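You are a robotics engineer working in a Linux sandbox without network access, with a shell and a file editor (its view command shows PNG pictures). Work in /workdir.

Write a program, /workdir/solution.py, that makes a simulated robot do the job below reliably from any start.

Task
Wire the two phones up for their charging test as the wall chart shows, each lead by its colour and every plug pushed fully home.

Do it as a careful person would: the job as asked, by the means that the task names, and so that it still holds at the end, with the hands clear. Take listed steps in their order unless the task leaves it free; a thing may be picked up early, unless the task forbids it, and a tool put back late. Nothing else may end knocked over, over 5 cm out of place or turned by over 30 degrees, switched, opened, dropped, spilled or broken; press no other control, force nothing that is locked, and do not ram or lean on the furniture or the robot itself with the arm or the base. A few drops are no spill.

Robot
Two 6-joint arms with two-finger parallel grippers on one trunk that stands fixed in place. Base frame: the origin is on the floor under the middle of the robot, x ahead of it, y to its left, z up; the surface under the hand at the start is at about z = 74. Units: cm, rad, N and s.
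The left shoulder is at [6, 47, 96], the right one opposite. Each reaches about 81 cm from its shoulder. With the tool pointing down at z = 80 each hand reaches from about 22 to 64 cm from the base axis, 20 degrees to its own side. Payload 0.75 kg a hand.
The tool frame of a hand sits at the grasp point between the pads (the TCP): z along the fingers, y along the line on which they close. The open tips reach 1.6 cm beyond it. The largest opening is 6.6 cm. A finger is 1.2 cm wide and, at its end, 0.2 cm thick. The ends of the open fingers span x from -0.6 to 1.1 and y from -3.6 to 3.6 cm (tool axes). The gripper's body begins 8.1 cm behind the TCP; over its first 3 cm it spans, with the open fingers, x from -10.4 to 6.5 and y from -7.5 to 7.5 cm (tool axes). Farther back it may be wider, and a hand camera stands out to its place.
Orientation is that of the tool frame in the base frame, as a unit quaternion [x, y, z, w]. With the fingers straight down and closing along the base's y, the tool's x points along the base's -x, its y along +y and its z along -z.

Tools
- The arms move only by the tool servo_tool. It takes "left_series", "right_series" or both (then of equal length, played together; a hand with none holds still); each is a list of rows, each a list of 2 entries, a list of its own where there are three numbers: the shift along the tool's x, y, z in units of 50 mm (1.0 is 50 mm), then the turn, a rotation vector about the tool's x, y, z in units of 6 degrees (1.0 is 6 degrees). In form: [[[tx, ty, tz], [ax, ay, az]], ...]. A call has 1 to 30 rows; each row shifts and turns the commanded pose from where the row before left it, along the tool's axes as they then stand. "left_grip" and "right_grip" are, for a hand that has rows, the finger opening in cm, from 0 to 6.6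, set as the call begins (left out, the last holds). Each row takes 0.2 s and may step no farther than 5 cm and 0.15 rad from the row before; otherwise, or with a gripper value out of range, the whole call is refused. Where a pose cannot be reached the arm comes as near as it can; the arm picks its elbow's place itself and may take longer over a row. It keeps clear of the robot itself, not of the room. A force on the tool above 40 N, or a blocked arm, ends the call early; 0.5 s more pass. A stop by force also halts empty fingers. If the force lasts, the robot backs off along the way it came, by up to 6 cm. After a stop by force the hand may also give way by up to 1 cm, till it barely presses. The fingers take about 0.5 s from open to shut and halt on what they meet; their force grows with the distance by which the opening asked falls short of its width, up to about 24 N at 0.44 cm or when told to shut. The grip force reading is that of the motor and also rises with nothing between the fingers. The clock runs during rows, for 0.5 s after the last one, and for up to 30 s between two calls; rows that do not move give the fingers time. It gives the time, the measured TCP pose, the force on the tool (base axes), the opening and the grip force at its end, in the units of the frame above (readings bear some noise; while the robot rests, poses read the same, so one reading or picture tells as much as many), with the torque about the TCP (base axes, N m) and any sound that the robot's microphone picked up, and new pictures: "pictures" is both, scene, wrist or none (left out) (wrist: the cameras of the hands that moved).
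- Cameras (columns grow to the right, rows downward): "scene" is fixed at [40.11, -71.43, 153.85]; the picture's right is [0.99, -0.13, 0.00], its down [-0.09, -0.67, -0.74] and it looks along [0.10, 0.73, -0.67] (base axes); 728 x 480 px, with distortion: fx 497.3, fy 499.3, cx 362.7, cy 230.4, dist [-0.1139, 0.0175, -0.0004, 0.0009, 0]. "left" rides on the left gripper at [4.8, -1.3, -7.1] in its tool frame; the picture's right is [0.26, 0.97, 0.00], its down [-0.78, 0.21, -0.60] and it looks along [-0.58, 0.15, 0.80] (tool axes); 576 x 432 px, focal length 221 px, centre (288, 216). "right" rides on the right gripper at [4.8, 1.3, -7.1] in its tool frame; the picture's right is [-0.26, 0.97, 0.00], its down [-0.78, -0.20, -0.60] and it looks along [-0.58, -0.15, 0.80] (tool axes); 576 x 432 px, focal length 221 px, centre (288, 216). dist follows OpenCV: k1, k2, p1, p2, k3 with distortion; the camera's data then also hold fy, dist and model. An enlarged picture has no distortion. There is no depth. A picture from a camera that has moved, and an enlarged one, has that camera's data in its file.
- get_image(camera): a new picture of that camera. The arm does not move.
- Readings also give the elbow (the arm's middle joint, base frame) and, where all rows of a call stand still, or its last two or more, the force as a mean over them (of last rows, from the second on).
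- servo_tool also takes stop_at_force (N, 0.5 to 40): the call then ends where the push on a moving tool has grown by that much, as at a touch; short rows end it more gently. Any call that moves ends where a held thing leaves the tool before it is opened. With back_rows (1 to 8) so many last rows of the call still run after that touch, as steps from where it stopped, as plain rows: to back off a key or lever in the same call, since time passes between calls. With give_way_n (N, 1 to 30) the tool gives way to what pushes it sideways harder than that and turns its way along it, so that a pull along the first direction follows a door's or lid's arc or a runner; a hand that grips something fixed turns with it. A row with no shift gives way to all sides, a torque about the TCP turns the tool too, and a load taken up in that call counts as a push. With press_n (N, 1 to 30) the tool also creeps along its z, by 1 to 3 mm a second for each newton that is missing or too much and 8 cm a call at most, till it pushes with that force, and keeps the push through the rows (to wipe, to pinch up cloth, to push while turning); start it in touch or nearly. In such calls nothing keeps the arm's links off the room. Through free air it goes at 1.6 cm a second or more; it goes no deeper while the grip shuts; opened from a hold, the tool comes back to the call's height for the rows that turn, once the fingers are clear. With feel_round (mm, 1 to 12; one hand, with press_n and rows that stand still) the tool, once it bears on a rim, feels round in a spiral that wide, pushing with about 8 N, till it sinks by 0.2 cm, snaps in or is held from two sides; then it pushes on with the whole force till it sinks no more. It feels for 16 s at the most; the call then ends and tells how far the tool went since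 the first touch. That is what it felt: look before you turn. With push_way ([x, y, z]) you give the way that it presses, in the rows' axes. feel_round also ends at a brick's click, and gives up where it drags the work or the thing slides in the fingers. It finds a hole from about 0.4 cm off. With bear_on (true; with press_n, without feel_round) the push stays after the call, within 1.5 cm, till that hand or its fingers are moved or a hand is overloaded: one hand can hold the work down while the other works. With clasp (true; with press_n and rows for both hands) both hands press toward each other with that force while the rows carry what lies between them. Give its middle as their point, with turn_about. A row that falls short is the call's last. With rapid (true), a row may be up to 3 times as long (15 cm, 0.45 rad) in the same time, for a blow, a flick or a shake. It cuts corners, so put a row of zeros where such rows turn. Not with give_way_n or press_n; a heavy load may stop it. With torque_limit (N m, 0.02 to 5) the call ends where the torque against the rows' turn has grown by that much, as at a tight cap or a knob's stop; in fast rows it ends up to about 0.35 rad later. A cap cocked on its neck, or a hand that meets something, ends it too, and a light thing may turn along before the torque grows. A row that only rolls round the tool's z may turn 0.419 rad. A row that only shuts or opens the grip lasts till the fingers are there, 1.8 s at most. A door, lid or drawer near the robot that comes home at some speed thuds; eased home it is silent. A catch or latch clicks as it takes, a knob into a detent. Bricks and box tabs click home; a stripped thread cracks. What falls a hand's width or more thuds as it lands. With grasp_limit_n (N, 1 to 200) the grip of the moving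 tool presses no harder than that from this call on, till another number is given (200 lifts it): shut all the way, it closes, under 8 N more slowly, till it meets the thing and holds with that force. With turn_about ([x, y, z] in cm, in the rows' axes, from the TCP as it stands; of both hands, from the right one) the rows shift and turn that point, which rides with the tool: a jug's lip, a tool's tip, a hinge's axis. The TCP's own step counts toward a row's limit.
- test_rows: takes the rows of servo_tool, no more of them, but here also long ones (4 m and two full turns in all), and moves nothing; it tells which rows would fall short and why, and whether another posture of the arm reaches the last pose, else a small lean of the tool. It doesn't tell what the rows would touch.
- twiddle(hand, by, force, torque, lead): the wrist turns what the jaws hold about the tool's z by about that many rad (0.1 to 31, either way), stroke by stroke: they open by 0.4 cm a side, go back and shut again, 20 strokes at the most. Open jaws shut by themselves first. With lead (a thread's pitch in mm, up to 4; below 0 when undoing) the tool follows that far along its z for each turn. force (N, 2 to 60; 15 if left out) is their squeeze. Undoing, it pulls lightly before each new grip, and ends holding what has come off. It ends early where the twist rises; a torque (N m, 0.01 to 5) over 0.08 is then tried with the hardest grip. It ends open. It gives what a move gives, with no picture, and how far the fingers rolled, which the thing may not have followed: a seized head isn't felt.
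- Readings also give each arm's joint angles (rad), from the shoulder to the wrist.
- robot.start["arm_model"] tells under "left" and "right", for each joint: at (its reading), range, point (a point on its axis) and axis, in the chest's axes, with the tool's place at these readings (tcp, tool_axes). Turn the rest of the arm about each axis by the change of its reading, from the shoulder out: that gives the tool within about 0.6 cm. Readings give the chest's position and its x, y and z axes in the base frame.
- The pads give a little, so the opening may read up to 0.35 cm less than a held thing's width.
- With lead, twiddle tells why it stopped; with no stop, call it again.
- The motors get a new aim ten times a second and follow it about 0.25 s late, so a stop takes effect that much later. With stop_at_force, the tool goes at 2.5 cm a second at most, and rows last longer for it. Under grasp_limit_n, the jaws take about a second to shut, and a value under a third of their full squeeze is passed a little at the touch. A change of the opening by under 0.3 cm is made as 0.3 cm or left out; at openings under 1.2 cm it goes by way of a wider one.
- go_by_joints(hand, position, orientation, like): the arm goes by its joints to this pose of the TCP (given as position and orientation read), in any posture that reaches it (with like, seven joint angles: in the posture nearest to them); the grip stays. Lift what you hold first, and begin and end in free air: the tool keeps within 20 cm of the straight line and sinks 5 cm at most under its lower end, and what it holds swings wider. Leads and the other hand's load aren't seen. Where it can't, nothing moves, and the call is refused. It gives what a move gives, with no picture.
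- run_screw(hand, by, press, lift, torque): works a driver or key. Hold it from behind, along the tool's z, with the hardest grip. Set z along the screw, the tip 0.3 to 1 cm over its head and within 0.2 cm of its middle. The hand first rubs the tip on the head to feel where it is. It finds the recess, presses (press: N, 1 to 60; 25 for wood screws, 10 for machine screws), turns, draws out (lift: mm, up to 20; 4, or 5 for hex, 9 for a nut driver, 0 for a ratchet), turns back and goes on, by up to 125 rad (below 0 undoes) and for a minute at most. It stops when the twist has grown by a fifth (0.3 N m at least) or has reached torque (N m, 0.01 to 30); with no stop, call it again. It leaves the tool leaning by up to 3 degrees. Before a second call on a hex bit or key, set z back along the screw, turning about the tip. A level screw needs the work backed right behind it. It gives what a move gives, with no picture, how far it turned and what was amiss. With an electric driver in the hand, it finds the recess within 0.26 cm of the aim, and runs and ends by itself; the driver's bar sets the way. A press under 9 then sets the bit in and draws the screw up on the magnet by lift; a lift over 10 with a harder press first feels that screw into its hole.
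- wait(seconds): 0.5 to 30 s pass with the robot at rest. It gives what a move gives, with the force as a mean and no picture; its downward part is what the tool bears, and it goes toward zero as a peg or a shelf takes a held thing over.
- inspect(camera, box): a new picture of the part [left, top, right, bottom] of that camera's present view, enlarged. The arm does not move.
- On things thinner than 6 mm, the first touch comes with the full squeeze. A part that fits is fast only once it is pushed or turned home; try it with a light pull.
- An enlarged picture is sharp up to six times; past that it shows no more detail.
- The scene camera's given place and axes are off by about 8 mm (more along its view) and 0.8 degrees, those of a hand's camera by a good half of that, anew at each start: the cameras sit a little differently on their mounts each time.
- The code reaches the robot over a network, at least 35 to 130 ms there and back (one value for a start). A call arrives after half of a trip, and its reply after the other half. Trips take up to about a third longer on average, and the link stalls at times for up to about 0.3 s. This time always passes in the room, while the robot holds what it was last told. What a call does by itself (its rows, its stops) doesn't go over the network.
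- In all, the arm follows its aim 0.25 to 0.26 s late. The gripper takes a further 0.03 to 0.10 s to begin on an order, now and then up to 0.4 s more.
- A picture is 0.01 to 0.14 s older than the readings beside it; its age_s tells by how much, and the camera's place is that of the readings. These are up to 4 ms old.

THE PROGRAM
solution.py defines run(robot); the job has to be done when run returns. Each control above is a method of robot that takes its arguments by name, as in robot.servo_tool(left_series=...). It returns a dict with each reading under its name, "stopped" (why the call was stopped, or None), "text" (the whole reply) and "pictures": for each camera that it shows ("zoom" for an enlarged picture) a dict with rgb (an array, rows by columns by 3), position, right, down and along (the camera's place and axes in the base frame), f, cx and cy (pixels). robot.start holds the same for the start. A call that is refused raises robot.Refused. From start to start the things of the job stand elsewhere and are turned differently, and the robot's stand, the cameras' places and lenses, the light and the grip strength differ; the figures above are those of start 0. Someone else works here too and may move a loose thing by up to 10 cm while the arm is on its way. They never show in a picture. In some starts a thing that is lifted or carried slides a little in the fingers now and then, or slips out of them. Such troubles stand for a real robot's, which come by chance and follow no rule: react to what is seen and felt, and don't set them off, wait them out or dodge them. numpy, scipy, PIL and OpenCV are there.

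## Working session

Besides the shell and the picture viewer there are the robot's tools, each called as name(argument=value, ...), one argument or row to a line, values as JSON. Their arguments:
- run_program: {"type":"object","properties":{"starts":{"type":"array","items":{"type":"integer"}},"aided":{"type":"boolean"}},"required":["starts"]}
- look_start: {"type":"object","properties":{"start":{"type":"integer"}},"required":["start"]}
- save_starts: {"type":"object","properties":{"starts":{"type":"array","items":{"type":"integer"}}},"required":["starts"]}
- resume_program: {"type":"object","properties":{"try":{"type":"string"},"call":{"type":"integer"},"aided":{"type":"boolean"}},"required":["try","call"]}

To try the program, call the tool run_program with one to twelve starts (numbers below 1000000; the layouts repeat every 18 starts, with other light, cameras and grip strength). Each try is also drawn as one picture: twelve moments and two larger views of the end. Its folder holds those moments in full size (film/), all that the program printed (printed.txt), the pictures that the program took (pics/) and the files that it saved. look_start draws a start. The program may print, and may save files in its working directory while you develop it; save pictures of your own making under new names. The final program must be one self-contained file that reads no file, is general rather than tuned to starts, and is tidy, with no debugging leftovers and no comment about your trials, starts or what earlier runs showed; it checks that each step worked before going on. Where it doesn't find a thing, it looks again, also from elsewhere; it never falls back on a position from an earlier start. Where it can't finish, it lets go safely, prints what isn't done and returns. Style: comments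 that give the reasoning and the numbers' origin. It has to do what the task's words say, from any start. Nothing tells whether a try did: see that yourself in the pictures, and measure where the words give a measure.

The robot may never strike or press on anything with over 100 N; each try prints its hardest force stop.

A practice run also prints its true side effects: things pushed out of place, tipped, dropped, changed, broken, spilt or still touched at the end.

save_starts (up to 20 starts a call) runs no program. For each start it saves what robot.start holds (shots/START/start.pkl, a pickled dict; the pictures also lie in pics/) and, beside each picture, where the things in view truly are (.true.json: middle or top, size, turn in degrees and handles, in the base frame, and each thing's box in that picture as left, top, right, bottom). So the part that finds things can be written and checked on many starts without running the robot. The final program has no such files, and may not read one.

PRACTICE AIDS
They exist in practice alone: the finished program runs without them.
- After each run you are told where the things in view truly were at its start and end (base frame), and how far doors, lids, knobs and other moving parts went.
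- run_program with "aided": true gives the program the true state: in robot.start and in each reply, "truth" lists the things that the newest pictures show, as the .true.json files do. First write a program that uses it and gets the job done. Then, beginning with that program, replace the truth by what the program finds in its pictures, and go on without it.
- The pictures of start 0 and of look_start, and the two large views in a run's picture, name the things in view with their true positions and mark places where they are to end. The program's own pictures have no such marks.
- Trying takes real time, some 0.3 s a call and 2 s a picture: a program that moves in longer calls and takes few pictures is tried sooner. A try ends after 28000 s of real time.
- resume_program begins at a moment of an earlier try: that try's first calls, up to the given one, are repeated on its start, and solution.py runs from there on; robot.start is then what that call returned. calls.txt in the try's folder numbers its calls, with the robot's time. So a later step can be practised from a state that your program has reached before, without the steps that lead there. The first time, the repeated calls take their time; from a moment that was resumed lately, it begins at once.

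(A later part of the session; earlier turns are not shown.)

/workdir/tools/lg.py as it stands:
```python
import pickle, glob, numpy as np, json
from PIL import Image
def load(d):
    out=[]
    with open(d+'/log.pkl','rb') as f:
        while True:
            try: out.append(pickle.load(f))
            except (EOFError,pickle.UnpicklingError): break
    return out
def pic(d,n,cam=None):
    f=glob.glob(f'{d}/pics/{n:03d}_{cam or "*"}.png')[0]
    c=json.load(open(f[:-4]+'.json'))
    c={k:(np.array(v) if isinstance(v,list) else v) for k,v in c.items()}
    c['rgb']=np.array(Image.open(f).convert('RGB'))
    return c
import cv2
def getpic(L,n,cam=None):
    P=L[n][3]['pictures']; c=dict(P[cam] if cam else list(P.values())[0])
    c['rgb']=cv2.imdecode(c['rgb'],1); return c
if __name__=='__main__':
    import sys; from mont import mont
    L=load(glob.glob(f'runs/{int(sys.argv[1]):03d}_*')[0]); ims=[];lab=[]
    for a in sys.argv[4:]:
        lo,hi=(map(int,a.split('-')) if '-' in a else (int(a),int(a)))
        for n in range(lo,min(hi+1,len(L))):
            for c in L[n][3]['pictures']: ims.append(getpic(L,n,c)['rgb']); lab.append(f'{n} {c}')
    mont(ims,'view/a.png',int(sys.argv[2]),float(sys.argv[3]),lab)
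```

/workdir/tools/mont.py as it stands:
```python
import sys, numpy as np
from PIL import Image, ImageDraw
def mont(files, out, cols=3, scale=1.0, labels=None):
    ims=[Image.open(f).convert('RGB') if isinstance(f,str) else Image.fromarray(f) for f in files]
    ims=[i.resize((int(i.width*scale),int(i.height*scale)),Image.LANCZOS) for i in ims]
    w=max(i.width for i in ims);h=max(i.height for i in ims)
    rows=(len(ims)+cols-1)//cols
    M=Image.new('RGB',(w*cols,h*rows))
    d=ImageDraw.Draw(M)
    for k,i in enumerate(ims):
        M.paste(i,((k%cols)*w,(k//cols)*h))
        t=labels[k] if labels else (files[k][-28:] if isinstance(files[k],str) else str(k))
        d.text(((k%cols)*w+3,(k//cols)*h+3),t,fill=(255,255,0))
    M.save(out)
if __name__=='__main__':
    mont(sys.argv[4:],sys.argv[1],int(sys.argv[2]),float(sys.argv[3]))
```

View /workdir/view/a.png

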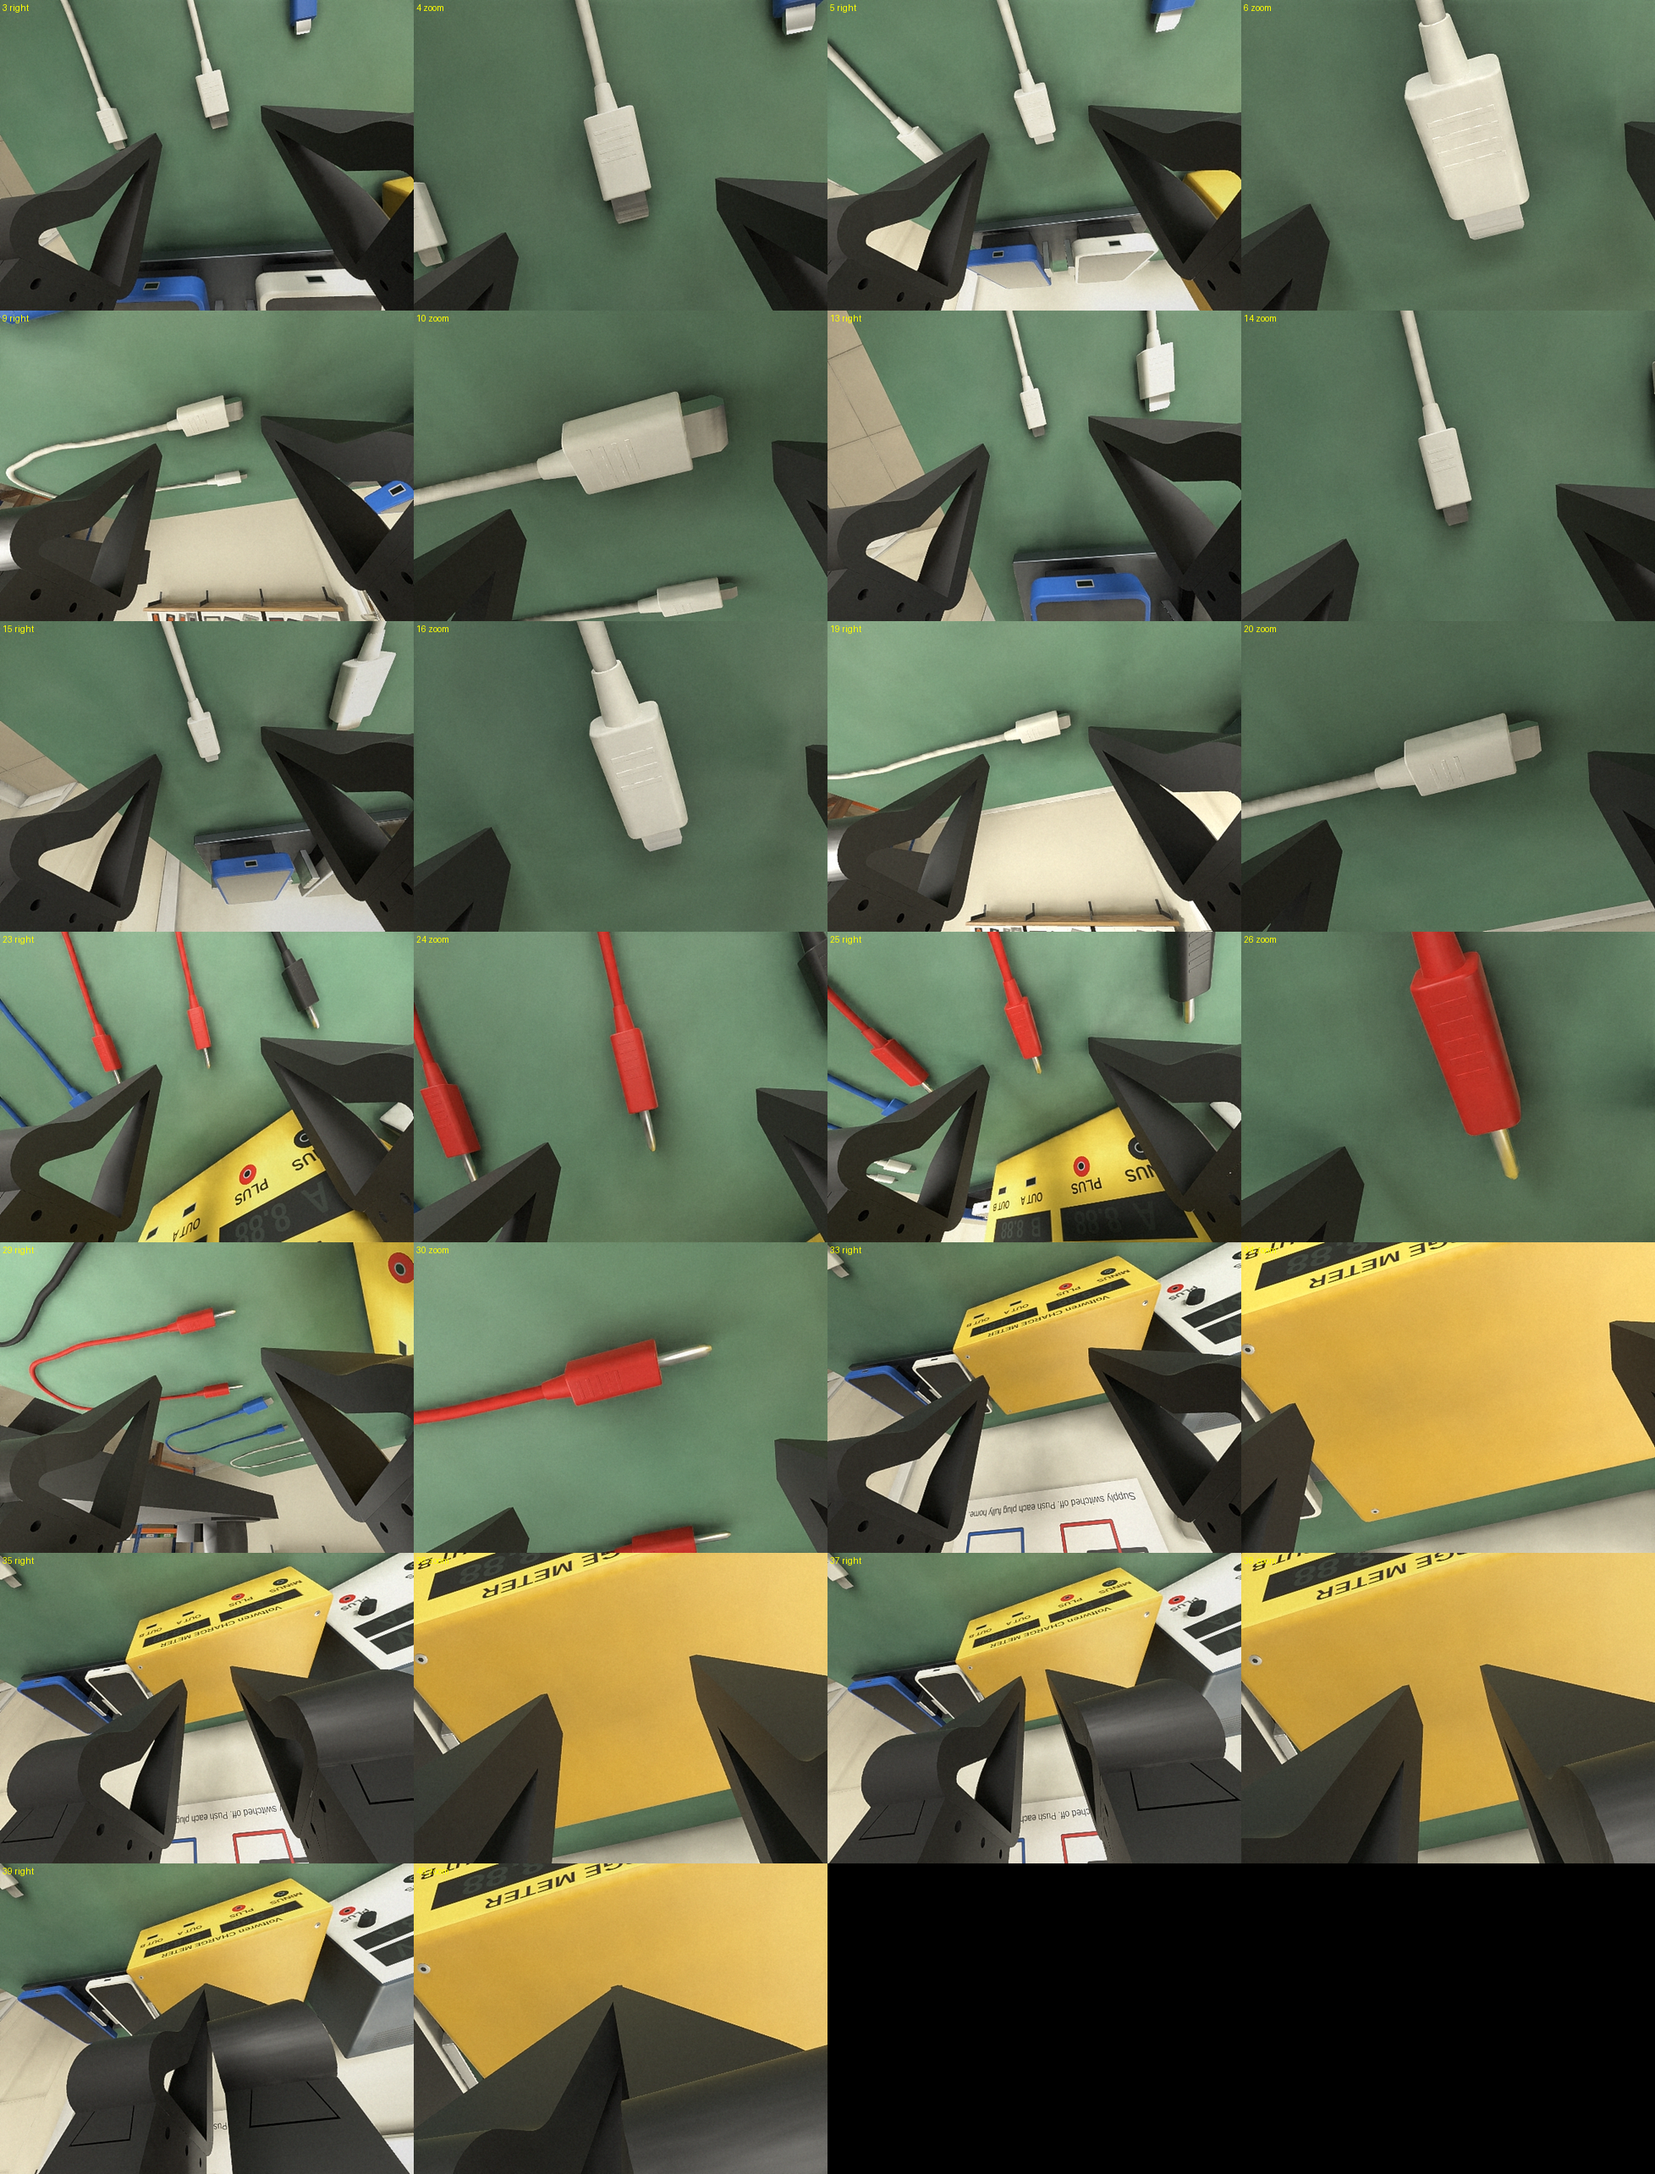

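```bash
cd /workdir; cat > /tmp/an.py <<'E'
import sys; sys.path.insert(0,'tools')
from lg import *; from kin import *
import matplotlib
E
python3 /tmp/an.py 2>&1 | tail -1; cat > /tmp/an.py <<'E'
import sys; sys.path.insert(0,'tools')
from lg import *; from kin import *
from scipy.optimize import least_squares
np.set_printoptions(precision=2,suppress=True,linewidth=190)
L=load('runs/004_start2'); s=L[0][3]; K=Kin(s,'right')
def seq(x,lo,hi):
    r0=L[lo][3]
    cp=np.array(r0['right_position'])+x[:3];cR=Rot.from_rotvec(x[3:6]/50).as_matrix()@Rot.from_quat(r0['right_orientation']).as_matrix()
    out=[]
    for n,name,kw,r in L[lo+1:hi]:
        if 'right_series' not in kw: continue
        for sh,tu in kw.get('right_series',[]):
            cp=cp+cR@np.array(sh)*5; cR=cR@Rot.from_rotvec(np.radians(np.array(tu)*6)).as_matrix()
        q=np.array(r['right_joint angles'])[[0,1,3,4,5,6]]
        if n not in JJ: JJ[n]=K.fk(q)[2]
        J=JJ[n]; Rm=Rot.from_quat(r['right_orientation']).as_matrix()
        lag=np.linalg.solve(J,np.r_[cp-r['right_position'],Rot.from_matrix(cR@Rm.T).as_rotvec()])
        tau=J.T@np.r_[np.array(r['right_wrist_force'])/100,r['right_torque']]
        out.append((n,lag,tau,q))
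    return out
JJ={}
for lo,hi in((0,29),(29,200)):
    def res(x):
        o=seq(x,lo,hi); return np.concatenate([(lag*x[6:12]+tau)/np.array([.2,.2,.15,.07,.1,.03]) for n,lag,tau,q in o if n!=23])
    f=least_squares(res,np.r_[np.zeros(6),100,200,100,50,50,10],loss='soft_l1'); print(f.x,np.std(f.fun))
    o=seq(f.x,lo,hi); ql=o[0][3]
    for n,lag,tau,q in o[:45]:
        print(n,'lag',np.round(lag*1000,1),'tau',tau,'dq',np.round((q-ql)*1000)); ql=q
E
python3 /tmp/an.py
```

```text
ModuleNotFoundError: No module named 'matplotlib'
[ -0.75   0.12   2.47   0.41  -4.37   0.01  16.93   5.14  88.29  -0.76 -65.81   0.19] 3.209978023212134
2 lag [ 10.2 -72.8   8.7 -38.2 -11.   33.9] tau [ 0.08 -0.41 -0.55  0.04 -0.16  0.03] dq [0. 0. 0. 0. 0. 0.]
3 lag [  1.  -71.6 -16.7 -23.    3.1  16.5] tau [ 0.    0.01  1.2  -0.06  0.87  0.06] dq [-112.  422. -335.  134.  248. -175.]
5 lag [  8.7 -96.7  13.8 -82.7 -10.2  76.2] tau [-0.03  0.58 -1.03 -0.06 -0.7  -0.03] dq [ 138. -230.  478. -291. -704.  332.]
7 lag [  0.9 -92.2 -16.1 -42.1  13.   31.7] tau [-0.11  1.18  0.63 -0.05 -0.08  0.02] dq [ -19.  -96.  -80.  153.  320. -150.]
8 lag [ 11.1 -70.4 -11.  -47.3   9.7  48.4] tau [-0.2   0.23  1.46 -0.04  0.82 -0.07] dq [  54.   26.  -73. -171.  127. 1724.]
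9 lag [  5.4 -70.9  -6.9 -51.5  11.1  40.9] tau [-0.51  0.85  2.06  0.11  1.02 -0.01] dq [  66.  190.  -72. -159.   19.  184.]
11 lag [  6.2 -95.9  -1.2 -35.7   0.7  27.5] tau [-0.18  0.48 -0.61 -0.07 -0.63  0.01] dq [ -124.  -291.    94.   332.   -21. -1124.]
12 lag [   4.9 -101.5   12.9  -29.9   -7.9   19.8] tau [ 0.19 -0.04 -1.51  0.06 -0.91  0.01] dq [-195.  -81.  117.   10.  -42. -983.]
13 lag [ -7.7 -74.5 -15.9 -12.8   8.5   9.5] tau [0.26 0.12 1.39 0.06 0.86 0.04] dq [ -74.  423. -342.   76.  248. -124.]
15 lag [  4.5 -99.2  12.6 -59.  -10.   51.9] tau [ 0.05  0.43 -1.05 -0.03 -0.64 -0.03] dq [  93. -239.  494. -198. -743.  246.]
17 lag [   2.1 -104.1   -4.8  -27.5    4.9   24.3] tau [ 0.01  0.84  0.3  -0.   -0.14  0.01] dq [ -18.  -98.  -98.  119.  363. -126.]
18 lag [ 10.5 -73.5 -12.3 -36.4  10.1  41.3] tau [-0.41  0.37  1.53 -0.01  0.78  0.01] dq [  68.    5.  -36. -204.   84. 1770.]
19 lag [  0.7 -72.5 -14.  -41.1  15.4  28.6] tau [-0.18  0.39  1.47  0.14  0.84 -0.03] dq [  86.  189.  -39. -208.  -21.  260.]
21 lag [  2.1 -97.4  -7.  -27.5   2.8  18.4] tau [-0.17  0.77  0.52 -0.09 -0.02  0.03] dq [ -152.  -287.    40.   415.    63. -1241.]
22 lag [ 12.  -49.8 -21.3 -59.    5.   26.2] tau [-0.51  0.73  1.97 -0.22  1.69 -0.02] dq [  627.   667. -1193.   -13.   514.   348.]
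23 lag [-17.9 -34.4 -34.3 -26.8  -2.5  -8.9] tau [ 0.96 -4.65 -0.02 -1.13  2.77  0.78] dq [-145.  309. -306.  310.  102. -170.]
25 lag [ 15.8 -82.   21.4 -71.8  -7.4  39.6] tau [ 0.04 -1.07 -2.1  -0.13 -1.61 -0.01] dq [ 176. -141.  339. -489. -302.  267.]
27 lag [  3.  -98.   14.6 -57.  -14.   24.4] tau [-0.12  0.87 -0.26 -0.06 -0.72  0.02] dq [-28. -88.   2. 175. 117. -94.]
28 lag [  1.1 -43.   -4.5 -54.9  -1.7  15.3] tau [ 0.03 -0.56  0.2  -0.03  0.87 -0.06] dq [   4.  243. -557.  -24.  439. 1560.]
[   2.16    2.05   12.24    7.75   -6.9    -0.61   55.2     0.89  124.62  -14.44 -121.17    4.14] 3.4936210081102783
31 lag [  -2.4 -228.1   30.3   -5.6  -11.5   -3.4] tau [ 0.38 -0.53 -2.19  0.13 -2.04  0.08] dq [0. 0. 0. 0. 0. 0.]
32 lag [  -4.9 -215.7   12.9    7.3   -8.6   -9.3] tau [ 0.65 -0.12 -1.9   0.08 -1.56  0.05] dq [ -112.  -260.   316.  -259.  -289. -1358.]
33 lag [  -4.7 -214.5   10.3    7.4   -7.    -7.6] tau [ 0.45 -0.33 -1.96 -0.   -1.5   0.03] dq [ 0. -1.  1.  0.  0.  0.]
35 lag [  -4.9 -210.2    3.8    8.    -2.1   -8.9] tau [ 0.86  0.17 -1.77  0.1  -1.6   0.04] dq [ 0. -4.  6.  0. -6.  0.]
37 lag [  -4.8 -211.4    7.3    6.5  -13.    -8.6] tau [ 0.1   0.56  0.27  0.1  -0.08  0.05] dq [ 0.  0. -2.  0.  9.  0.]
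39 lag [  -4.1 -207.9    3.5    5.6   -7.    -0.2] tau [ 0.22  0.55 -0.27  0.04 -0.46  0.02] dq [ 0. -2.  0.  2. -3. -7.]
41 lag [   5.2 -181.8   -2.1    1.8    1.     2.3] tau [-0.14 -0.85 -0.75 -0.15 -0.22 -0.02] dq [  21.   88.  218.  -68. -311.  142.]
45 lag [   3.4 -186.2   -6.5    1.4    5.1   -0.9] tau [ 0.14  0.06  0.75  0.09  0.48 -0.01] dq [ 2.  5.  3. -2. -4.  0.]
46 lag [   2.  -184.3  -11.1    2.5    7.5   -1.6] tau [-0.3  -0.17  0.63  0.02  0.49  0.01] dq [0. 0. 0. 0. 0. 0.]
47 lag [   0.7 -187.1   -9.     2.7    0.7   -2.2] tau [-0.37  0.56  1.9   0.04  1.17 -0.03] dq [ 0.  2. -1.  2.  6.  0.]
48 lag [  -0.7 -188.8   -8.6    3.4    1.5   -4.3] tau [ 0.21  0.59  1.85  0.22  1.09 -0.01] dq [ 0.  3. -6.  0.  0. -2.]
49 lag [  -2.8 -187.5  -10.6    5.6   -0.1   -7.6] tau [-0.25 -0.16  1.39  0.11  1.05  0.03] dq [ 0.  0. -1.  2.  3. -3.]
50 lag [  -3.5 -185.9  -14.2    4.9    3.5   -6.6] tau [-0.18  0.45  1.64  0.15  1.02  0.05] dq [0. 2. 0. 0. 0. 0.]
51 lag [  -2.  -187.4  -10.3    4.3    1.6   -4.1] tau [ 0.04  0.09  0.78  0.09  0.57 -0.01] dq [-2.  0. -2.  0.  0.  0.]
52 lag [  -0.6 -189.3   -6.1    3.3   -0.2   -1.5] tau [-0.13  0.12  0.59  0.    0.43 -0.01] dq [0. 0. 0. 0. 0. 0.]
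53 lag [   0.7 -192.2    0.3    2.    -3.1    1.4] tau [-0.06 -0.03 -0.39 -0.1  -0.25 -0.05] dq [ 0.  0.  0.  0. -2.  0.]
54 lag [   2.7 -193.4    2.7   -0.3   -2.     4.8] tau [-0.09 -0.3  -0.45 -0.04 -0.19  0.02] dq [0. 0. 0. 0. 0. 0.]
55 lag [   4.  -195.9    5.4   -0.7   -1.9    6.3] tau [ 0.2  -0.61 -1.19 -0.11 -0.62 -0.04] dq [ 0.  0.  3.  0. -3.  1.]
56 lag [   4.4 -199.9    8.8    1.7   -5.     1.4] tau [ 0.05 -0.86 -1.54 -0.16 -0.78 -0.02] dq [ 2.  0.  4. -2.  0.  2.]
57 lag [   5.5 -202.7    6.2    1.7   -2.5    1.5] tau [-0.52 -0.78 -1.52 -0.31 -0.75 -0.03] dq [ 0.  0.  7. -2. -4.  5.]
58 lag [   5.4 -204.8   10.9    0.5   -4.9    2.8] tau [-0.35 -0.41 -1.36 -0.23 -0.76 -0.  ] dq [2. 0. 0. 0. 0. 2.]
59 lag [   3.8 -206.9    7.7   -0.5   -1.     2.6] tau [-0.25  0.39 -0.98 -0.16 -0.76 -0.02] dq [ 3.  0.  7. -1. -1.  4.]
60 lag [   5.1 -208.6   11.4   -1.5   -2.6    4.9] tau [ 0.13 -0.17 -1.26 -0.05 -0.82  0.03] dq [0. 0. 0. 0. 0. 0.]
61 lag [   5.5 -213.3   12.5   -2.3   -4.2    7.7] tau [ 0.47 -0.25 -1.73 -0.05 -1.13 -0.02] dq [ 0.  0.  7. -2. -4.  3.]
62 lag [   4.7 -215.4   18.1   -4.1   -7.6    8.8] tau [-0.02  0.12 -1.18 -0.1  -0.87  0.  ] dq [4. 0. 0. 0. 0. 2.]
63 lag [   3.3 -213.4   13.4   -3.    -5.4    6. ] tau [ 0.46  0.12 -1.    0.02 -0.78 -0.  ] dq [ 0. -2.  2.  0.  0.  0.]
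64 lag [   1.7 -211.2    8.9   -1.9   -3.7    3.3] tau [-0.14  0.02 -0.83 -0.14 -0.6  -0.02] dq [0. 0. 0. 0. 0. 0.]
65 lag [   0.2 -208.9    4.1   -0.8   -1.7    0.5] tau [-0.23  0.38  0.16 -0.04 -0.01  0.01] dq [0. 0. 0. 0. 2. 0.]
66 lag [  -1.4 -206.5    0.2    1.3   -2.8   -4.5] tau [-0.66  1.47  1.87  0.09  0.84  0.03] dq [ 0.  0. -2.  0.  2.  0.]
67 lag [  -3.2 -203.1   -3.     2.6   -0.6   -5.4] tau [0.33 0.74 1.03 0.22 0.44 0.02] dq [ 0.  0. -4.  0.  0. -4.]
68 lag [  -5.  -199.4   -2.2    2.7   -2.3   -4.4] tau [-0.07  0.72  1.34  0.16  0.67  0.04] dq [ 0.  0. -7.  2.  3. -3.]
69 lag [  -2.8 -196.7   -7.6    1.6    2.6   -2.5] tau [-0.03  0.85  1.24  0.13  0.61  0.  ] dq [0. 0. 0. 0. 0. 0.]
70 lag [  -1.5 -195.   -11.1    2.3    4.7   -2.1] tau [ 0.2   1.02  1.49  0.21  0.67 -0.01] dq [-2.  0.  0.  0.  0.  0.]
71 lag [   0.  -192.   -11.4    3.3    3.2   -2.7] tau [-0.19  0.49  1.64  0.12  0.99  0.01] dq [ 0.  0. -5.  0.  4.  0.]
72 lag [   1.4 -187.8  -16.1    4.4    7.    -2.7] tau [-0.21  0.77  1.65  0.12  0.93 -0.  ] dq [ 0.  0. -3.  0.  3.  0.]
73 lag [   1.8 -187.6  -13.8    4.9    2.8   -3.7] tau [-0.33  0.73  1.78  0.1   1.03 -0.01] dq [ 0.  0. -4.  0.  2.  0.]
74 lag [   4.3 -185.8  -11.8    1.3    1.7    1.6] tau [-0.07  0.17  1.6   0.1   1.07 -0.02] dq [ 2.  2. -7.  1.  3.  0.]
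75 lag [   3.5 -186.6   -8.9   -0.4    1.1    2.3] tau [-0.64  0.42  1.35 -0.06  0.87 -0.03] dq [ 0.  0. -2.  0.  0.  0.]
76 lag [   1.5 -189.1   -3.8    1.6   -0.9   -0.4] tau [-0.39 -0.22  0.34 -0.06  0.41  0.02] dq [ 0.  0.  0.  0. -1.  0.]
77 lag [   0.1 -190.8    0.3   -0.1   -1.8   -0.3] tau [-0.35 -0.23 -0.23 -0.13 -0.01  0.02] dq [ 0.  0.  0.  0. -2.  0.]
78 lag [  -1.5 -194.2    1.4    1.     0.1   -1.1] tau [-0.09 -0.32 -1.1  -0.1  -0.66  0.05] dq [ 0.  0.  6.  0. -5.  0.]
79 lag [  -2.6 -197.6    3.4    0.8   -1.6   -2. ] tau [ 0.31 -0.45 -1.21 -0.06 -0.68  0.  ] dq [0. 0. 5. 0. 0. 0.]
80 lag [  -3.4 -200.6    1.5   -0.3    1.6   -3.1] tau [-0.07 -0.96 -1.64 -0.15 -0.81  0.02] dq [ 0.  0.  7.  0. -6.  0.]
81 lag [  -4.8 -202.3    5.     0.1   -0.5   -4.1] tau [ 0.57 -0.19 -1.24  0.02 -0.82  0.  ] dq [-2.  0.  0.  0.  0.  0.]
82 lag [  -5.6 -204.7    7.2    0.3   -0.5   -5.1] tau [ 0.42 -0.57 -1.56 -0.03 -0.9   0.02] dq [ 0.  0.  2.  0. -1.  0.]
```

```bash
cd /workdir; cat > /tmp/rect.py <<'E'
import sys; sys.path.insert(0,'tools')
from lg import *
from scipy.spatial.transform import Rotation as Rot
from scipy.optimize import least_squares
np.set_printoptions(precision=2,suppress=True,linewidth=190)
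def Kof(c): return np.array([[c['f'],0,c['cx']-.5],[0,c['f'],c['cy']-.5],[0,0,1]])
def rect(c,pts,uv,ar,hr,s=40):
    # pts: (a,h) on the face; uv: pixels
    P=np.array([[a,-h,0] for a,h in pts],float)
    ok,rv,tv=cv2.solvePnP(P,np.array(uv,float),Kof(c),None,flags=cv2.SOLVEPNP_IPPE)
    print(cv2.projectPoints(P,rv,tv,Kof(c),None)[0][:,0]-uv)
    a,h=np.meshgrid(np.arange(ar[0],ar[1],1/s),np.arange(hr[1],hr[0],-1/s))
    m=cv2.projectPoints(np.c_[a.ravel(),-h.ravel(),0*a.ravel()],rv,tv,Kof(c),None)[0].reshape(a.shape+(2,)).astype('f4')
    im=cv2.remap(c['rgb'],m,None,cv2.INTER_CUBIC)
    for x in range(int(np.ceil(ar[0])),int(ar[1])+1):
        u=int((x-ar[0])*s); im[::4,u:u+1]=(0,0,255); cv2.putText(im,str(x),(u+1,10),0,.35,(255,255,255))
    for y in range(int(np.ceil(hr[0])),int(hr[1])+1):
        v=int((hr[1]-y)*s); im[v:v+1,::4]=(0,0,255); cv2.putText(im,str(y),(1,v-1),0,.35,(255,255,255))
    return im
d='runs/003_start2'
a=rect(pic(d,2),[(10,.6),(10,9.6),(-10,9.6),(-10,.6)],[(206,66),(229,168),(480,101),(466,-32)],(-11,11),(-1,11))
b=rect(pic(d,11),[(6.3,.6),(6.3,15),(-6.3,15),(-6.3,.6)],[(168,47),(236,352),(505,287),(446,-40)],(-7.5,7.5),(-1,16))
from mont import mont
mont([a,b],'view/a.png',2,1)
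E
python3 /tmp/rect.py
```

```text
[[ 1.31  1.38]
 [-1.19 -1.38]
 [ 1.63  1.78]
 [-1.81 -1.79]]
[[ 2.01  0.84]
 [-1.99 -0.88]
 [ 2.19  0.93]
 [-2.22 -0.89]]
```

View /workdir/view/a.png

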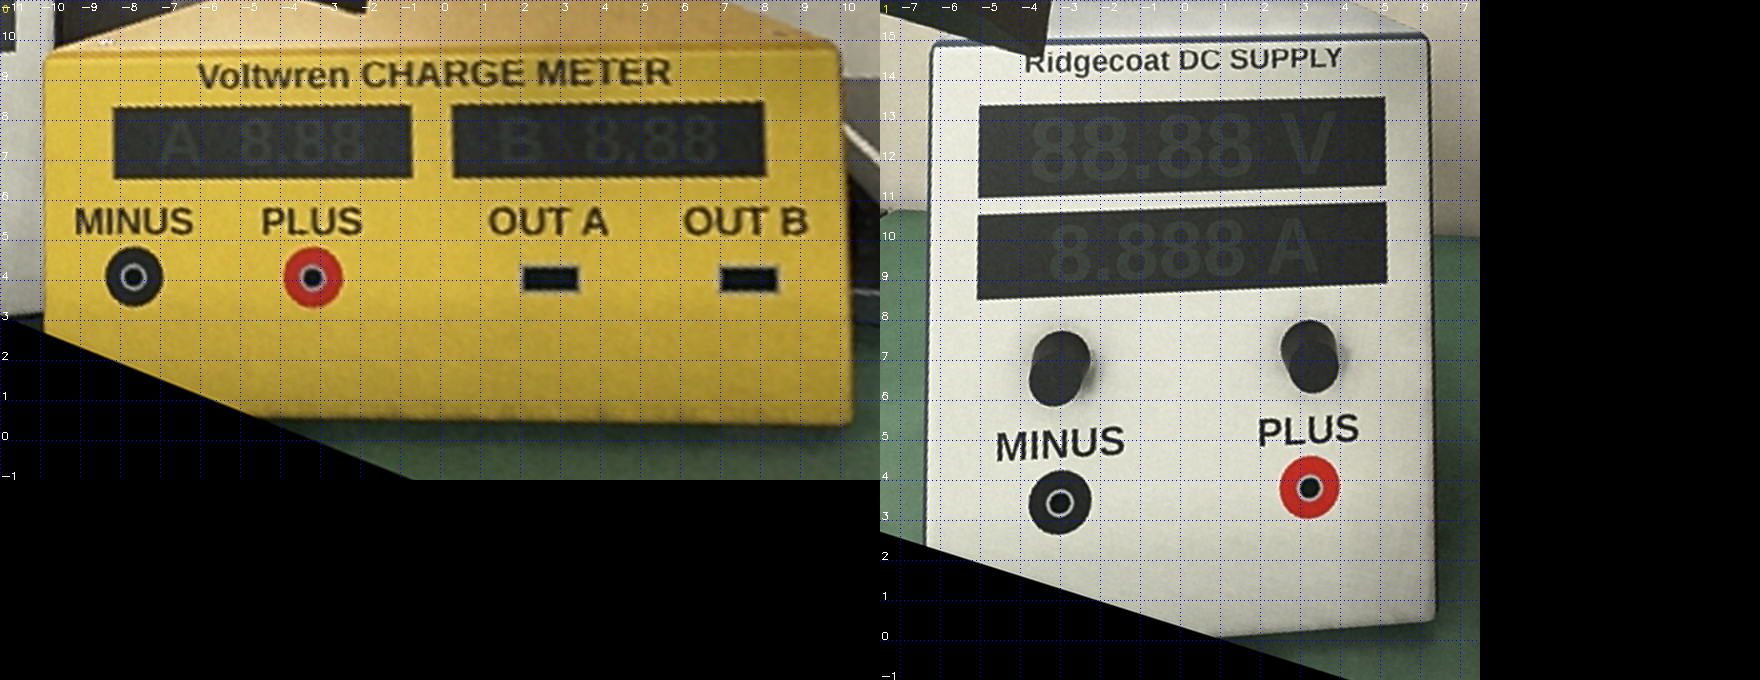

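```bash
cd /workdir; python3 tools/mont.py view/a.png 6 0.5 shots/{0,1,2,3,4,5,6,7,8,9,10,11,12,13,14,15,16,17}/pics/000_{left,right}.png
```

```text
(no output)
```

View /workdir/view/a.png

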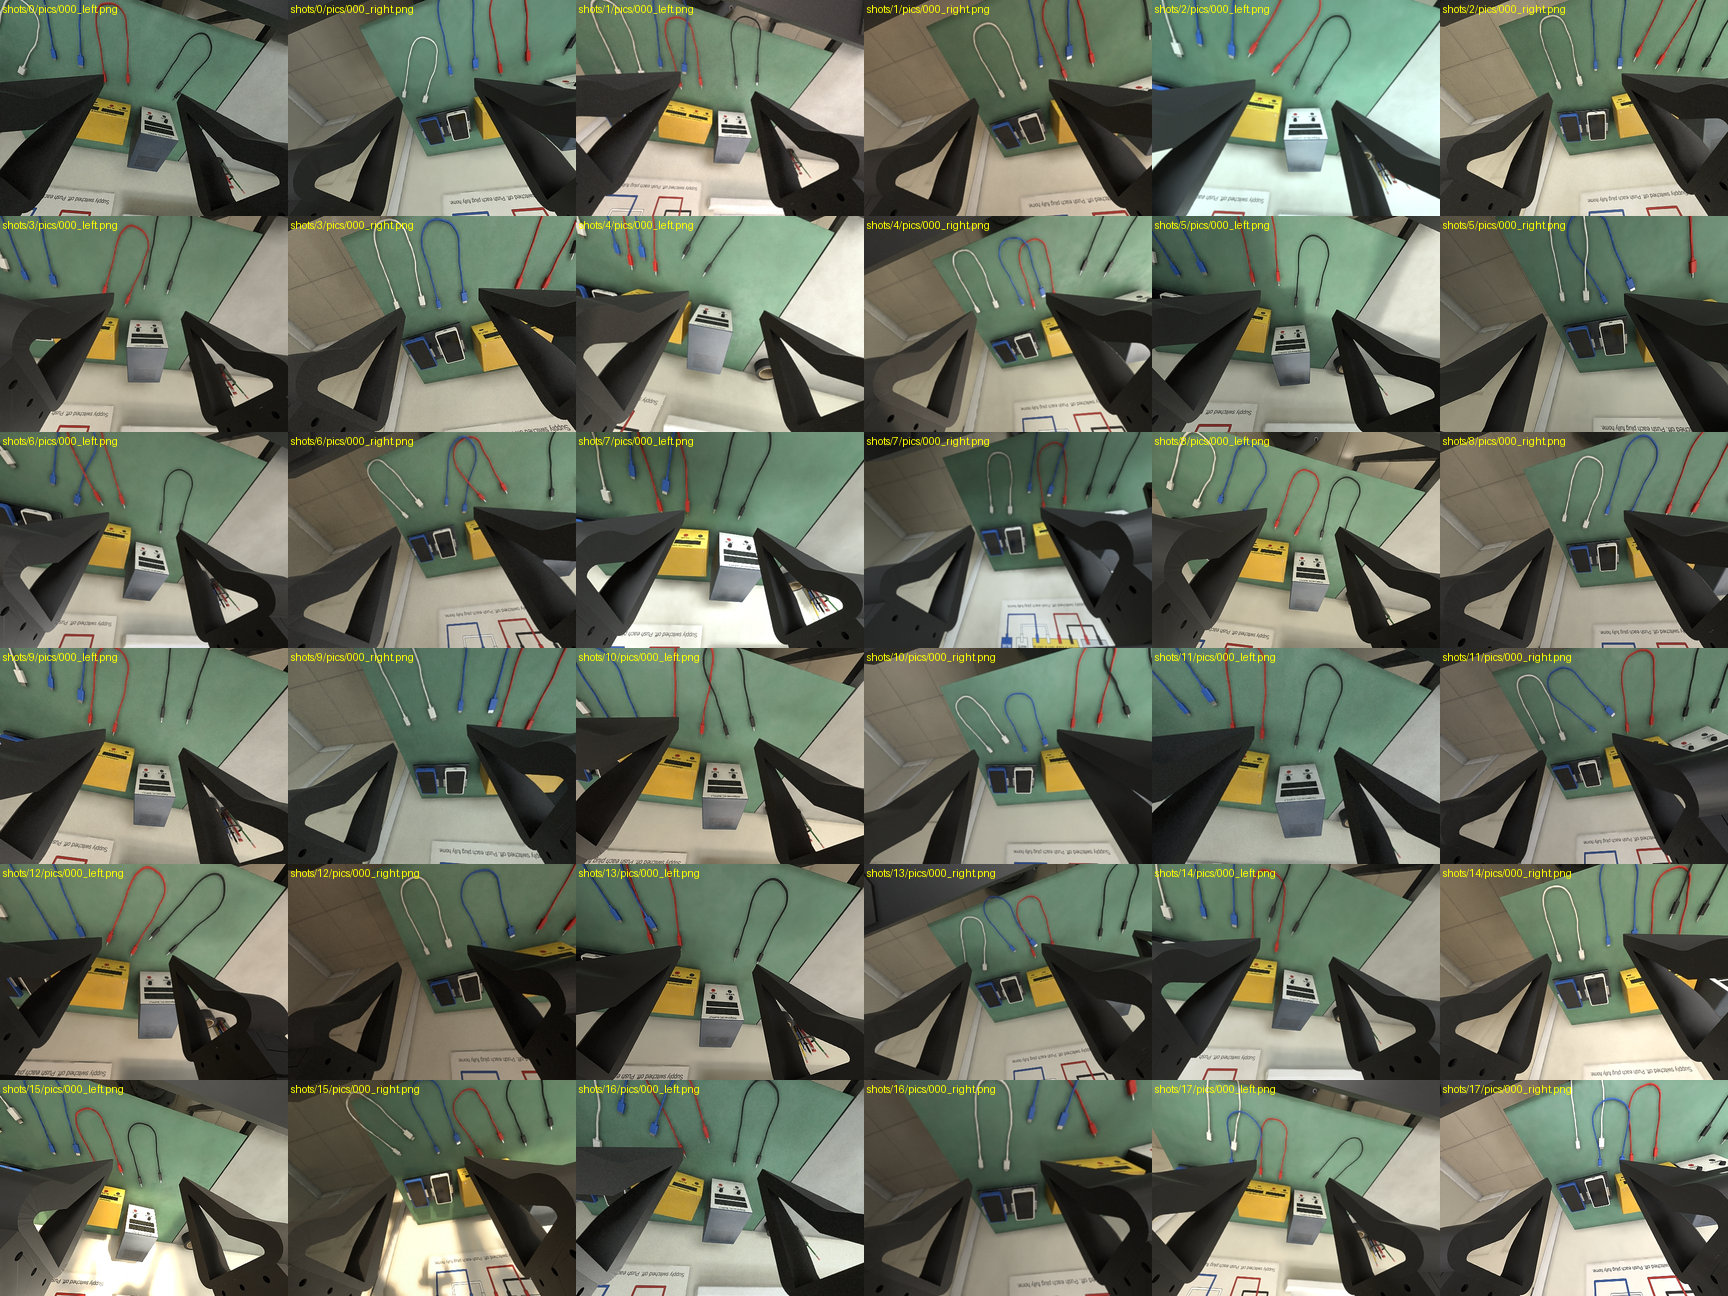

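```bash
cd /workdir; cat > tools/ef.py <<'E'
"""offline edge fitting for measuring geometry"""
import numpy as np, cv2
from scipy.spatial.transform import Rotation as Rot
from scipy.optimize import least_squares
from scipy.ndimage import gaussian_filter1d
from scipy.spatial import ConvexHull
np.set_printoptions(precision=3,suppress=True,linewidth=190)
def camR(c): return Rot.from_matrix(np.column_stack([c['right'],c['down'],c['along']])).as_matrix()
def proj(c,Pc): return np.c_[c['cx']-.5+c['f']*Pc[:,0]/Pc[:,2], c['cy']-.5+c['f']*Pc[:,1]/Pc[:,2]]
def seg(a,b,n,m=.08):
    a=np.array(a,float);b=np.array(b,float); s=np.linspace(m,1-m,n)[:,None]
    return a+s*(b-a), np.tile((b-a)/np.linalg.norm(b-a),(n,1))
def rectE(y0,y1,z0,z1,x=0,n=(12,5)):
    c=[(x,y0,z0),(x,y1,z0),(x,y1,z1),(x,y0,z1)]
    e=[seg(c[i],c[(i+1)%4],n[i%2]) for i in range(4)]
    return np.vstack([k[0] for k in e]),np.vstack([k[1] for k in e])
def circE(y,z,r,x=0,n=20):
    a=np.arange(n)*2*np.pi/n
    return np.c_[0*a+x,y+r*np.cos(a),z+r*np.sin(a)],np.c_[0*a,-np.sin(a),np.cos(a)]
def search(img,uv,nrm,rng,w=None,sig=None):
    s=np.arange(-rng-2,rng+2.01,.5); t=np.c_[-nrm[:,1],nrm[:,0]]
    pr=0
    for k in(-1,0,1):
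        m=(uv[:,None]+s[None,:,None]*nrm[:,None]+k*t[:,None]).astype('f4'); pr=pr+cv2.remap(img,m,None,cv2.INTER_LINEAR,borderMode=cv2.BORDER_REPLICATE)/3
    d=gaussian_filter1d(pr,1.6,axis=1,order=1,mode='nearest')*2
    g=np.linalg.norm(d,axis=2) if w is None else np.where(np.abs(w).sum(1)[:,None]>0,np.einsum('nsk,nk->ns',-d,w),np.linalg.norm(d,axis=2))
    gw=g*np.exp(-.5*(s/(sig or rng))**2); pk=np.zeros_like(g,bool); pk[:,1:-1]=(g[:,1:-1]>=g[:,:-2])&(g[:,1:-1]>g[:,2:])
    i=np.clip(np.argmax(np.where(pk,gw,-1),1),1,len(s)-2); r=np.arange(len(i)); a,b,c=g[r,i-1],g[r,i],g[r,i+1]
    off=s[i]+.5*np.clip(.5*(a-c)/(a-2*b+c-1e-9),-1,1)
    H,W=img.shape[:2]; ok=(uv[:,0]>3)&(uv[:,0]<W-4)&(uv[:,1]>3)&(uv[:,1]<H-4)&(b>2)&pk[r,i]
    return off,ok
def bundle(model,g0,pics,poses,free,ranges=(10,6,4,2.5,2),prior=None,verbose=True):
    """model(g,eye)->P,T,W(colour weights),valid. poses: object->camera 6-vectors, pics: list of (pose index,pic)."""
    g=dict(g0); poses=[np.array(p,float) for p in poses]
    imgs=[c['rgb'].astype('f4') for _,c in pics]
    for rng in ranges:
        obs=[]
        for (k,c),img in zip(pics,imgs):
            R=Rot.from_rotvec(poses[k][:3]).as_matrix(); t=poses[k][3:]; eye=-R.T@t
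            P,T,W,val=model(g,eye,None,k); Pc=P@R.T+t; uv=proj(c,Pc); d=proj(c,Pc+.01*T@R.T)-uv; d/=np.linalg.norm(d,axis=1)[:,None]+1e-12
            nrm=np.c_[d[:,1],-d[:,0]]*c.get('sgn',1)
            off,ok=search(img,uv,nrm,rng,W); ok&=val&(Pc[:,2]>1)
            if 'mask' in c: ok&=~c['mask'][np.clip(uv[:,1].astype(int),0,431),np.clip(uv[:,0].astype(int),0,575)]
            obs.append((uv+off[:,None]*nrm,nrm,ok,eye))
        def res(x):
            gg=dict(g); gg.update(zip(free,x)); out=[]
            for (k,c),(m,nrm,ok,eye) in zip(pics,obs):
                p=x[len(free)+6*k:][:6]; P=model(gg,eye,g,k)[0][ok]
                out.append(((proj(c,P@Rot.from_rotvec(p[:3]).as_matrix().T+p[3:])-m[ok])*nrm[ok]).sum(1))
            out.append([(gg[n]-g0[n])*.5 for n in free])
            if prior: out.append(prior(gg,x[len(free):].reshape(-1,6)))
            return np.concatenate(out)
        f=least_squares(res,np.r_[[g[n] for n in free],np.concatenate(poses)],loss='cauchy',f_scale=max(.4,rng/5),x_scale='jac',max_nfev=25)
        g.update(zip(free,f.x)); poses=list(f.x[len(free):].reshape(-1,6))
        if verbose: print('rng',rng,'n',len(f.fun),'med',np.median(np.abs(f.fun)).round(3))
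    ims=[]
    for (k,c),(m,nrm,ok,eye) in zip(pics,obs):
        im=c['rgb'].copy(); p=poses[k]; P,T,W,val=model(g,eye,None,k); uv=proj(c,P@Rot.from_rotvec(p[:3]).as_matrix().T+p[3:])
        for u,mm,o,v in zip(uv,m,ok,val):
            if v and np.abs(u).max()<2000: cv2.circle(im,(int(u[0]*16),int(u[1]*16)),16,(0,255,255) if o and np.linalg.norm(u-mm)<1 else (255,0,255),-1,cv2.LINE_AA,4)
        ims.append(im)
    return g,poses,ims
def pnp(c,P,uv,guess=None):
    P=np.array(P,float);uv=np.array(uv,float)
    K=np.array([[c['f'],0,c['cx']-.5],[0,c['f'],c['cy']-.5],[0,0,1]])
    if guess is None: ok,r,t=cv2.solvePnP(P,uv,K,None,flags=cv2.SOLVEPNP_SQPNP); return np.r_[r.ravel(),t.ravel()]
    f=least_squares(lambda p:np.r_[(proj(c,P@Rot.from_rotvec(p[:3]).as_matrix().T+p[3:])-uv).ravel(),(p-guess)*[30,30,30,1,1,1]],guess); return f.x
def nominal(c,o,yaw):
    Rc=camR(c); Ro=Rot.from_euler('z',yaw,degrees=True).as_matrix()
    return np.r_[Rot.from_matrix(Rc.T@Ro).as_rotvec(),Rc.T@(np.array(o)-c['position'])]
def apparent(c,p):
    Rc=camR(c); return Rc@p[3:]+c['position'],np.degrees(Rot.from_matrix(Rc@Rot.from_rotvec(p[:3]).as_matrix()).as_euler('xyz'))
E
cat > /tmp/dev.py <<'E'
import sys; sys.path.insert(0,'tools')
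from lg import *; from ef import *; from mont import mont
d='runs/003_start2'
def stack(parts):
    P=np.vstack([p[0][0] for p in parts]);T=np.vstack([p[0][1] for p in parts]);W=np.vstack([np.tile(p[1],(len(p[0][0]),1)) for p in parts])
    return P,T,W*1.,np.ones(len(P),bool)
D=(1,1,1);G=(0,1,0);Y=(-1,0,0); B=(-1,-1,-1)
def meter(g,*a):
    h=g['h']; p=[(circE(g['s1'],h,g['r']),G),(circE(g['s2'],h,g['r']),G)]
    p+=[(circE(g[s],h,g['ri'],n=10),D) for s in('s1','s2')]
    p+=[(rectE(g[s]-g['uw']/2,g[s]+g['uw']/2,h-g['uh']/2,h+g['uh']/2,n=(6,3)),D) for s in('s3','s4')]
    p+=[(rectE(g['d0'],g['d1'],g['e0'],g['e1']),D),(rectE(-g['d1'],-g['d0'],g['e0'],g['e1']),D)]
    p+=[(seg((0.1,-10,g['b']),(0.1,10,g['b']),24),Y),(seg((0.1,10,.6),(0.1,10,9.6),8),Y),(seg((0.1,-10,9.6),(0.1,-10,.6),8),Y)]
    return stack(p)
g0=dict(h=4.,s1=7.7,s2=3.3,s3=-2.7,s4=-7.7,r=.74,ri=.22,uw=1.3,uh=.55,d0=.5,d1=8.1,e0=6.55,e1=8.35,b=.6)
S=[(0,7.7,4),(0,3.3,4),(0,-2.7,4),(0,-7.7,4)]
cl={2:[(433,33),(366,56),(291,79),(238,98),(213,29)],5:[(547,15),(449,48),(341,82),(267,106)],7:[(377,90),(304,112),(222,136),(164,153)]}
pics=[];poses=[]
for k,(n,z) in enumerate(((2,4),(5,6),(7,8))):
    c=pic(d,n); poses.append(pnp(c,S,cl[n][:4],nominal(c,(51,-9.5,74),0))); pics+=[(k,c),(k,pic(d,z))]
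for k,c in pics: c['sgn']=-1
g,poses,ims=bundle(meter,g0,pics,poses,[],ranges=(8,5,3))
g,poses,ims=bundle(meter,g0,pics,poses,[k for k in g0 if k!='h'],ranges=(5,4,3,2,2))
print({k:round(float(v),3) for k,v in g.items()})
for k in range(3): print(apparent(pics[2*k][1],poses[k]))
def supply(g,*a):
    h=g['h']; p=[(circE(g['s1'],h,g['r']),G),(circE(-g['s1'],h,g['r']),G)]
    p+=[(circE(s*g['s1'],h,g['ri'],n=10),D) for s in(1,-1)]
    p+=[(rectE(-g['d'],g['d'],g['e0'],g['e1']),D),(rectE(-g['d'],g['d'],g['e2'],g['e3']),D)]
    p+=[(seg((0,-6,g['b']),(0,6,g['b']),14),B),(seg((0,g['w'],.6),(0,g['w'],15),12),B),(seg((0,-g['w'],15),(0,-g['w'],.6),12),B),(seg((0,6,g['t']),(0,-6,g['t']),8),B)]
    return stack(p)
g0=dict(h=4.,s1=3.1,r=.75,ri=.22,d=5.1,e0=8.9,e1=10.9,e2=11.35,e3=13.5,b=.6,w=6.2,t=14.9)
S=[(0,3.1,4),(0,-3.1,4),(0,-5.1,8.9),(0,-5.1,13.5)]
cl={9:[(335,23),(268,48),(260,109),(269,154)],12:[(369,98),(287,121),(277,191),(286,245)]}
pics=[];poses=[]
for k,(n,z) in enumerate(((9,11),(12,13))):
    c=pic(d,n); poses.append(pnp(c,S,cl[n],nominal(c,(54.5,8.9,74),13))); pics+=[(k,c),(k,pic(d,z))]
for k,c in pics: c['sgn']=-1
g,poses,ims2=bundle(supply,g0,pics,poses,[],ranges=(10,5,3))
g,poses,ims2=bundle(supply,g0,pics,poses,[k for k in g0 if k not in('h','r')],ranges=(8,6,4,3,2,2))
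print({k:round(float(v),3) for k,v in g.items()})
for k in range(2): print(apparent(pics[2*k][1],poses[k]))
mont(ims[:4]+ims2,'view/a.png',4,.75)
E
python3 /tmp/dev.py
```

```text
rng 8 n 969 med 0.882
rng 5 n 966 med 0.797
rng 3 n 945 med 0.72
rng 5 n 973 med 0.213
rng 4 n 977 med 0.191
rng 3 n 975 med 0.172
rng 2 n 975 med 0.165
rng 2 n 976 med 0.164
{'h': 4.0, 's1': 7.636, 's2': 3.057, 's3': -2.864, 's4': -7.649, 'r': 0.757, 'ri': 0.242, 'uw': 1.345, 'uh': 0.573, 'd0': 0.506, 'd1': 8.152, 'e0': 6.443, 'e1': 8.277, 'b': 0.516}
(array([50.501, -7.811, 73.465]), array([0.084, 0.418, 2.633]))
(array([50.173, -7.979, 73.337]), array([-0.158,  0.527,  2.727]))
(array([50.795, -8.059, 73.575]), array([-0.044, -0.332,  3.01 ]))
rng 10 n 597 med 0.771
rng 5 n 597 med 0.669
rng 3 n 589 med 0.631
rng 8 n 606 med 0.379
rng 6 n 607 med 0.336
rng 4 n 606 med 0.282
rng 3 n 607 med 0.269
rng 2 n 603 med 0.235
rng 2 n 605 med 0.227
{'h': 4.0, 's1': 3.031, 'r': 0.75, 'ri': 0.244, 'd': 5.045, 'e0': 8.852, 'e1': 10.883, 'e2': 11.287, 'e3': 13.513, 'b': 0.607, 'w': 6.152, 't': 14.944}
(array([54.258, 10.661, 73.965]), array([-0.417, -1.48 , 15.696]))
(array([53.827, 10.489, 73.812]), array([-0.341, -0.808, 15.935]))
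```

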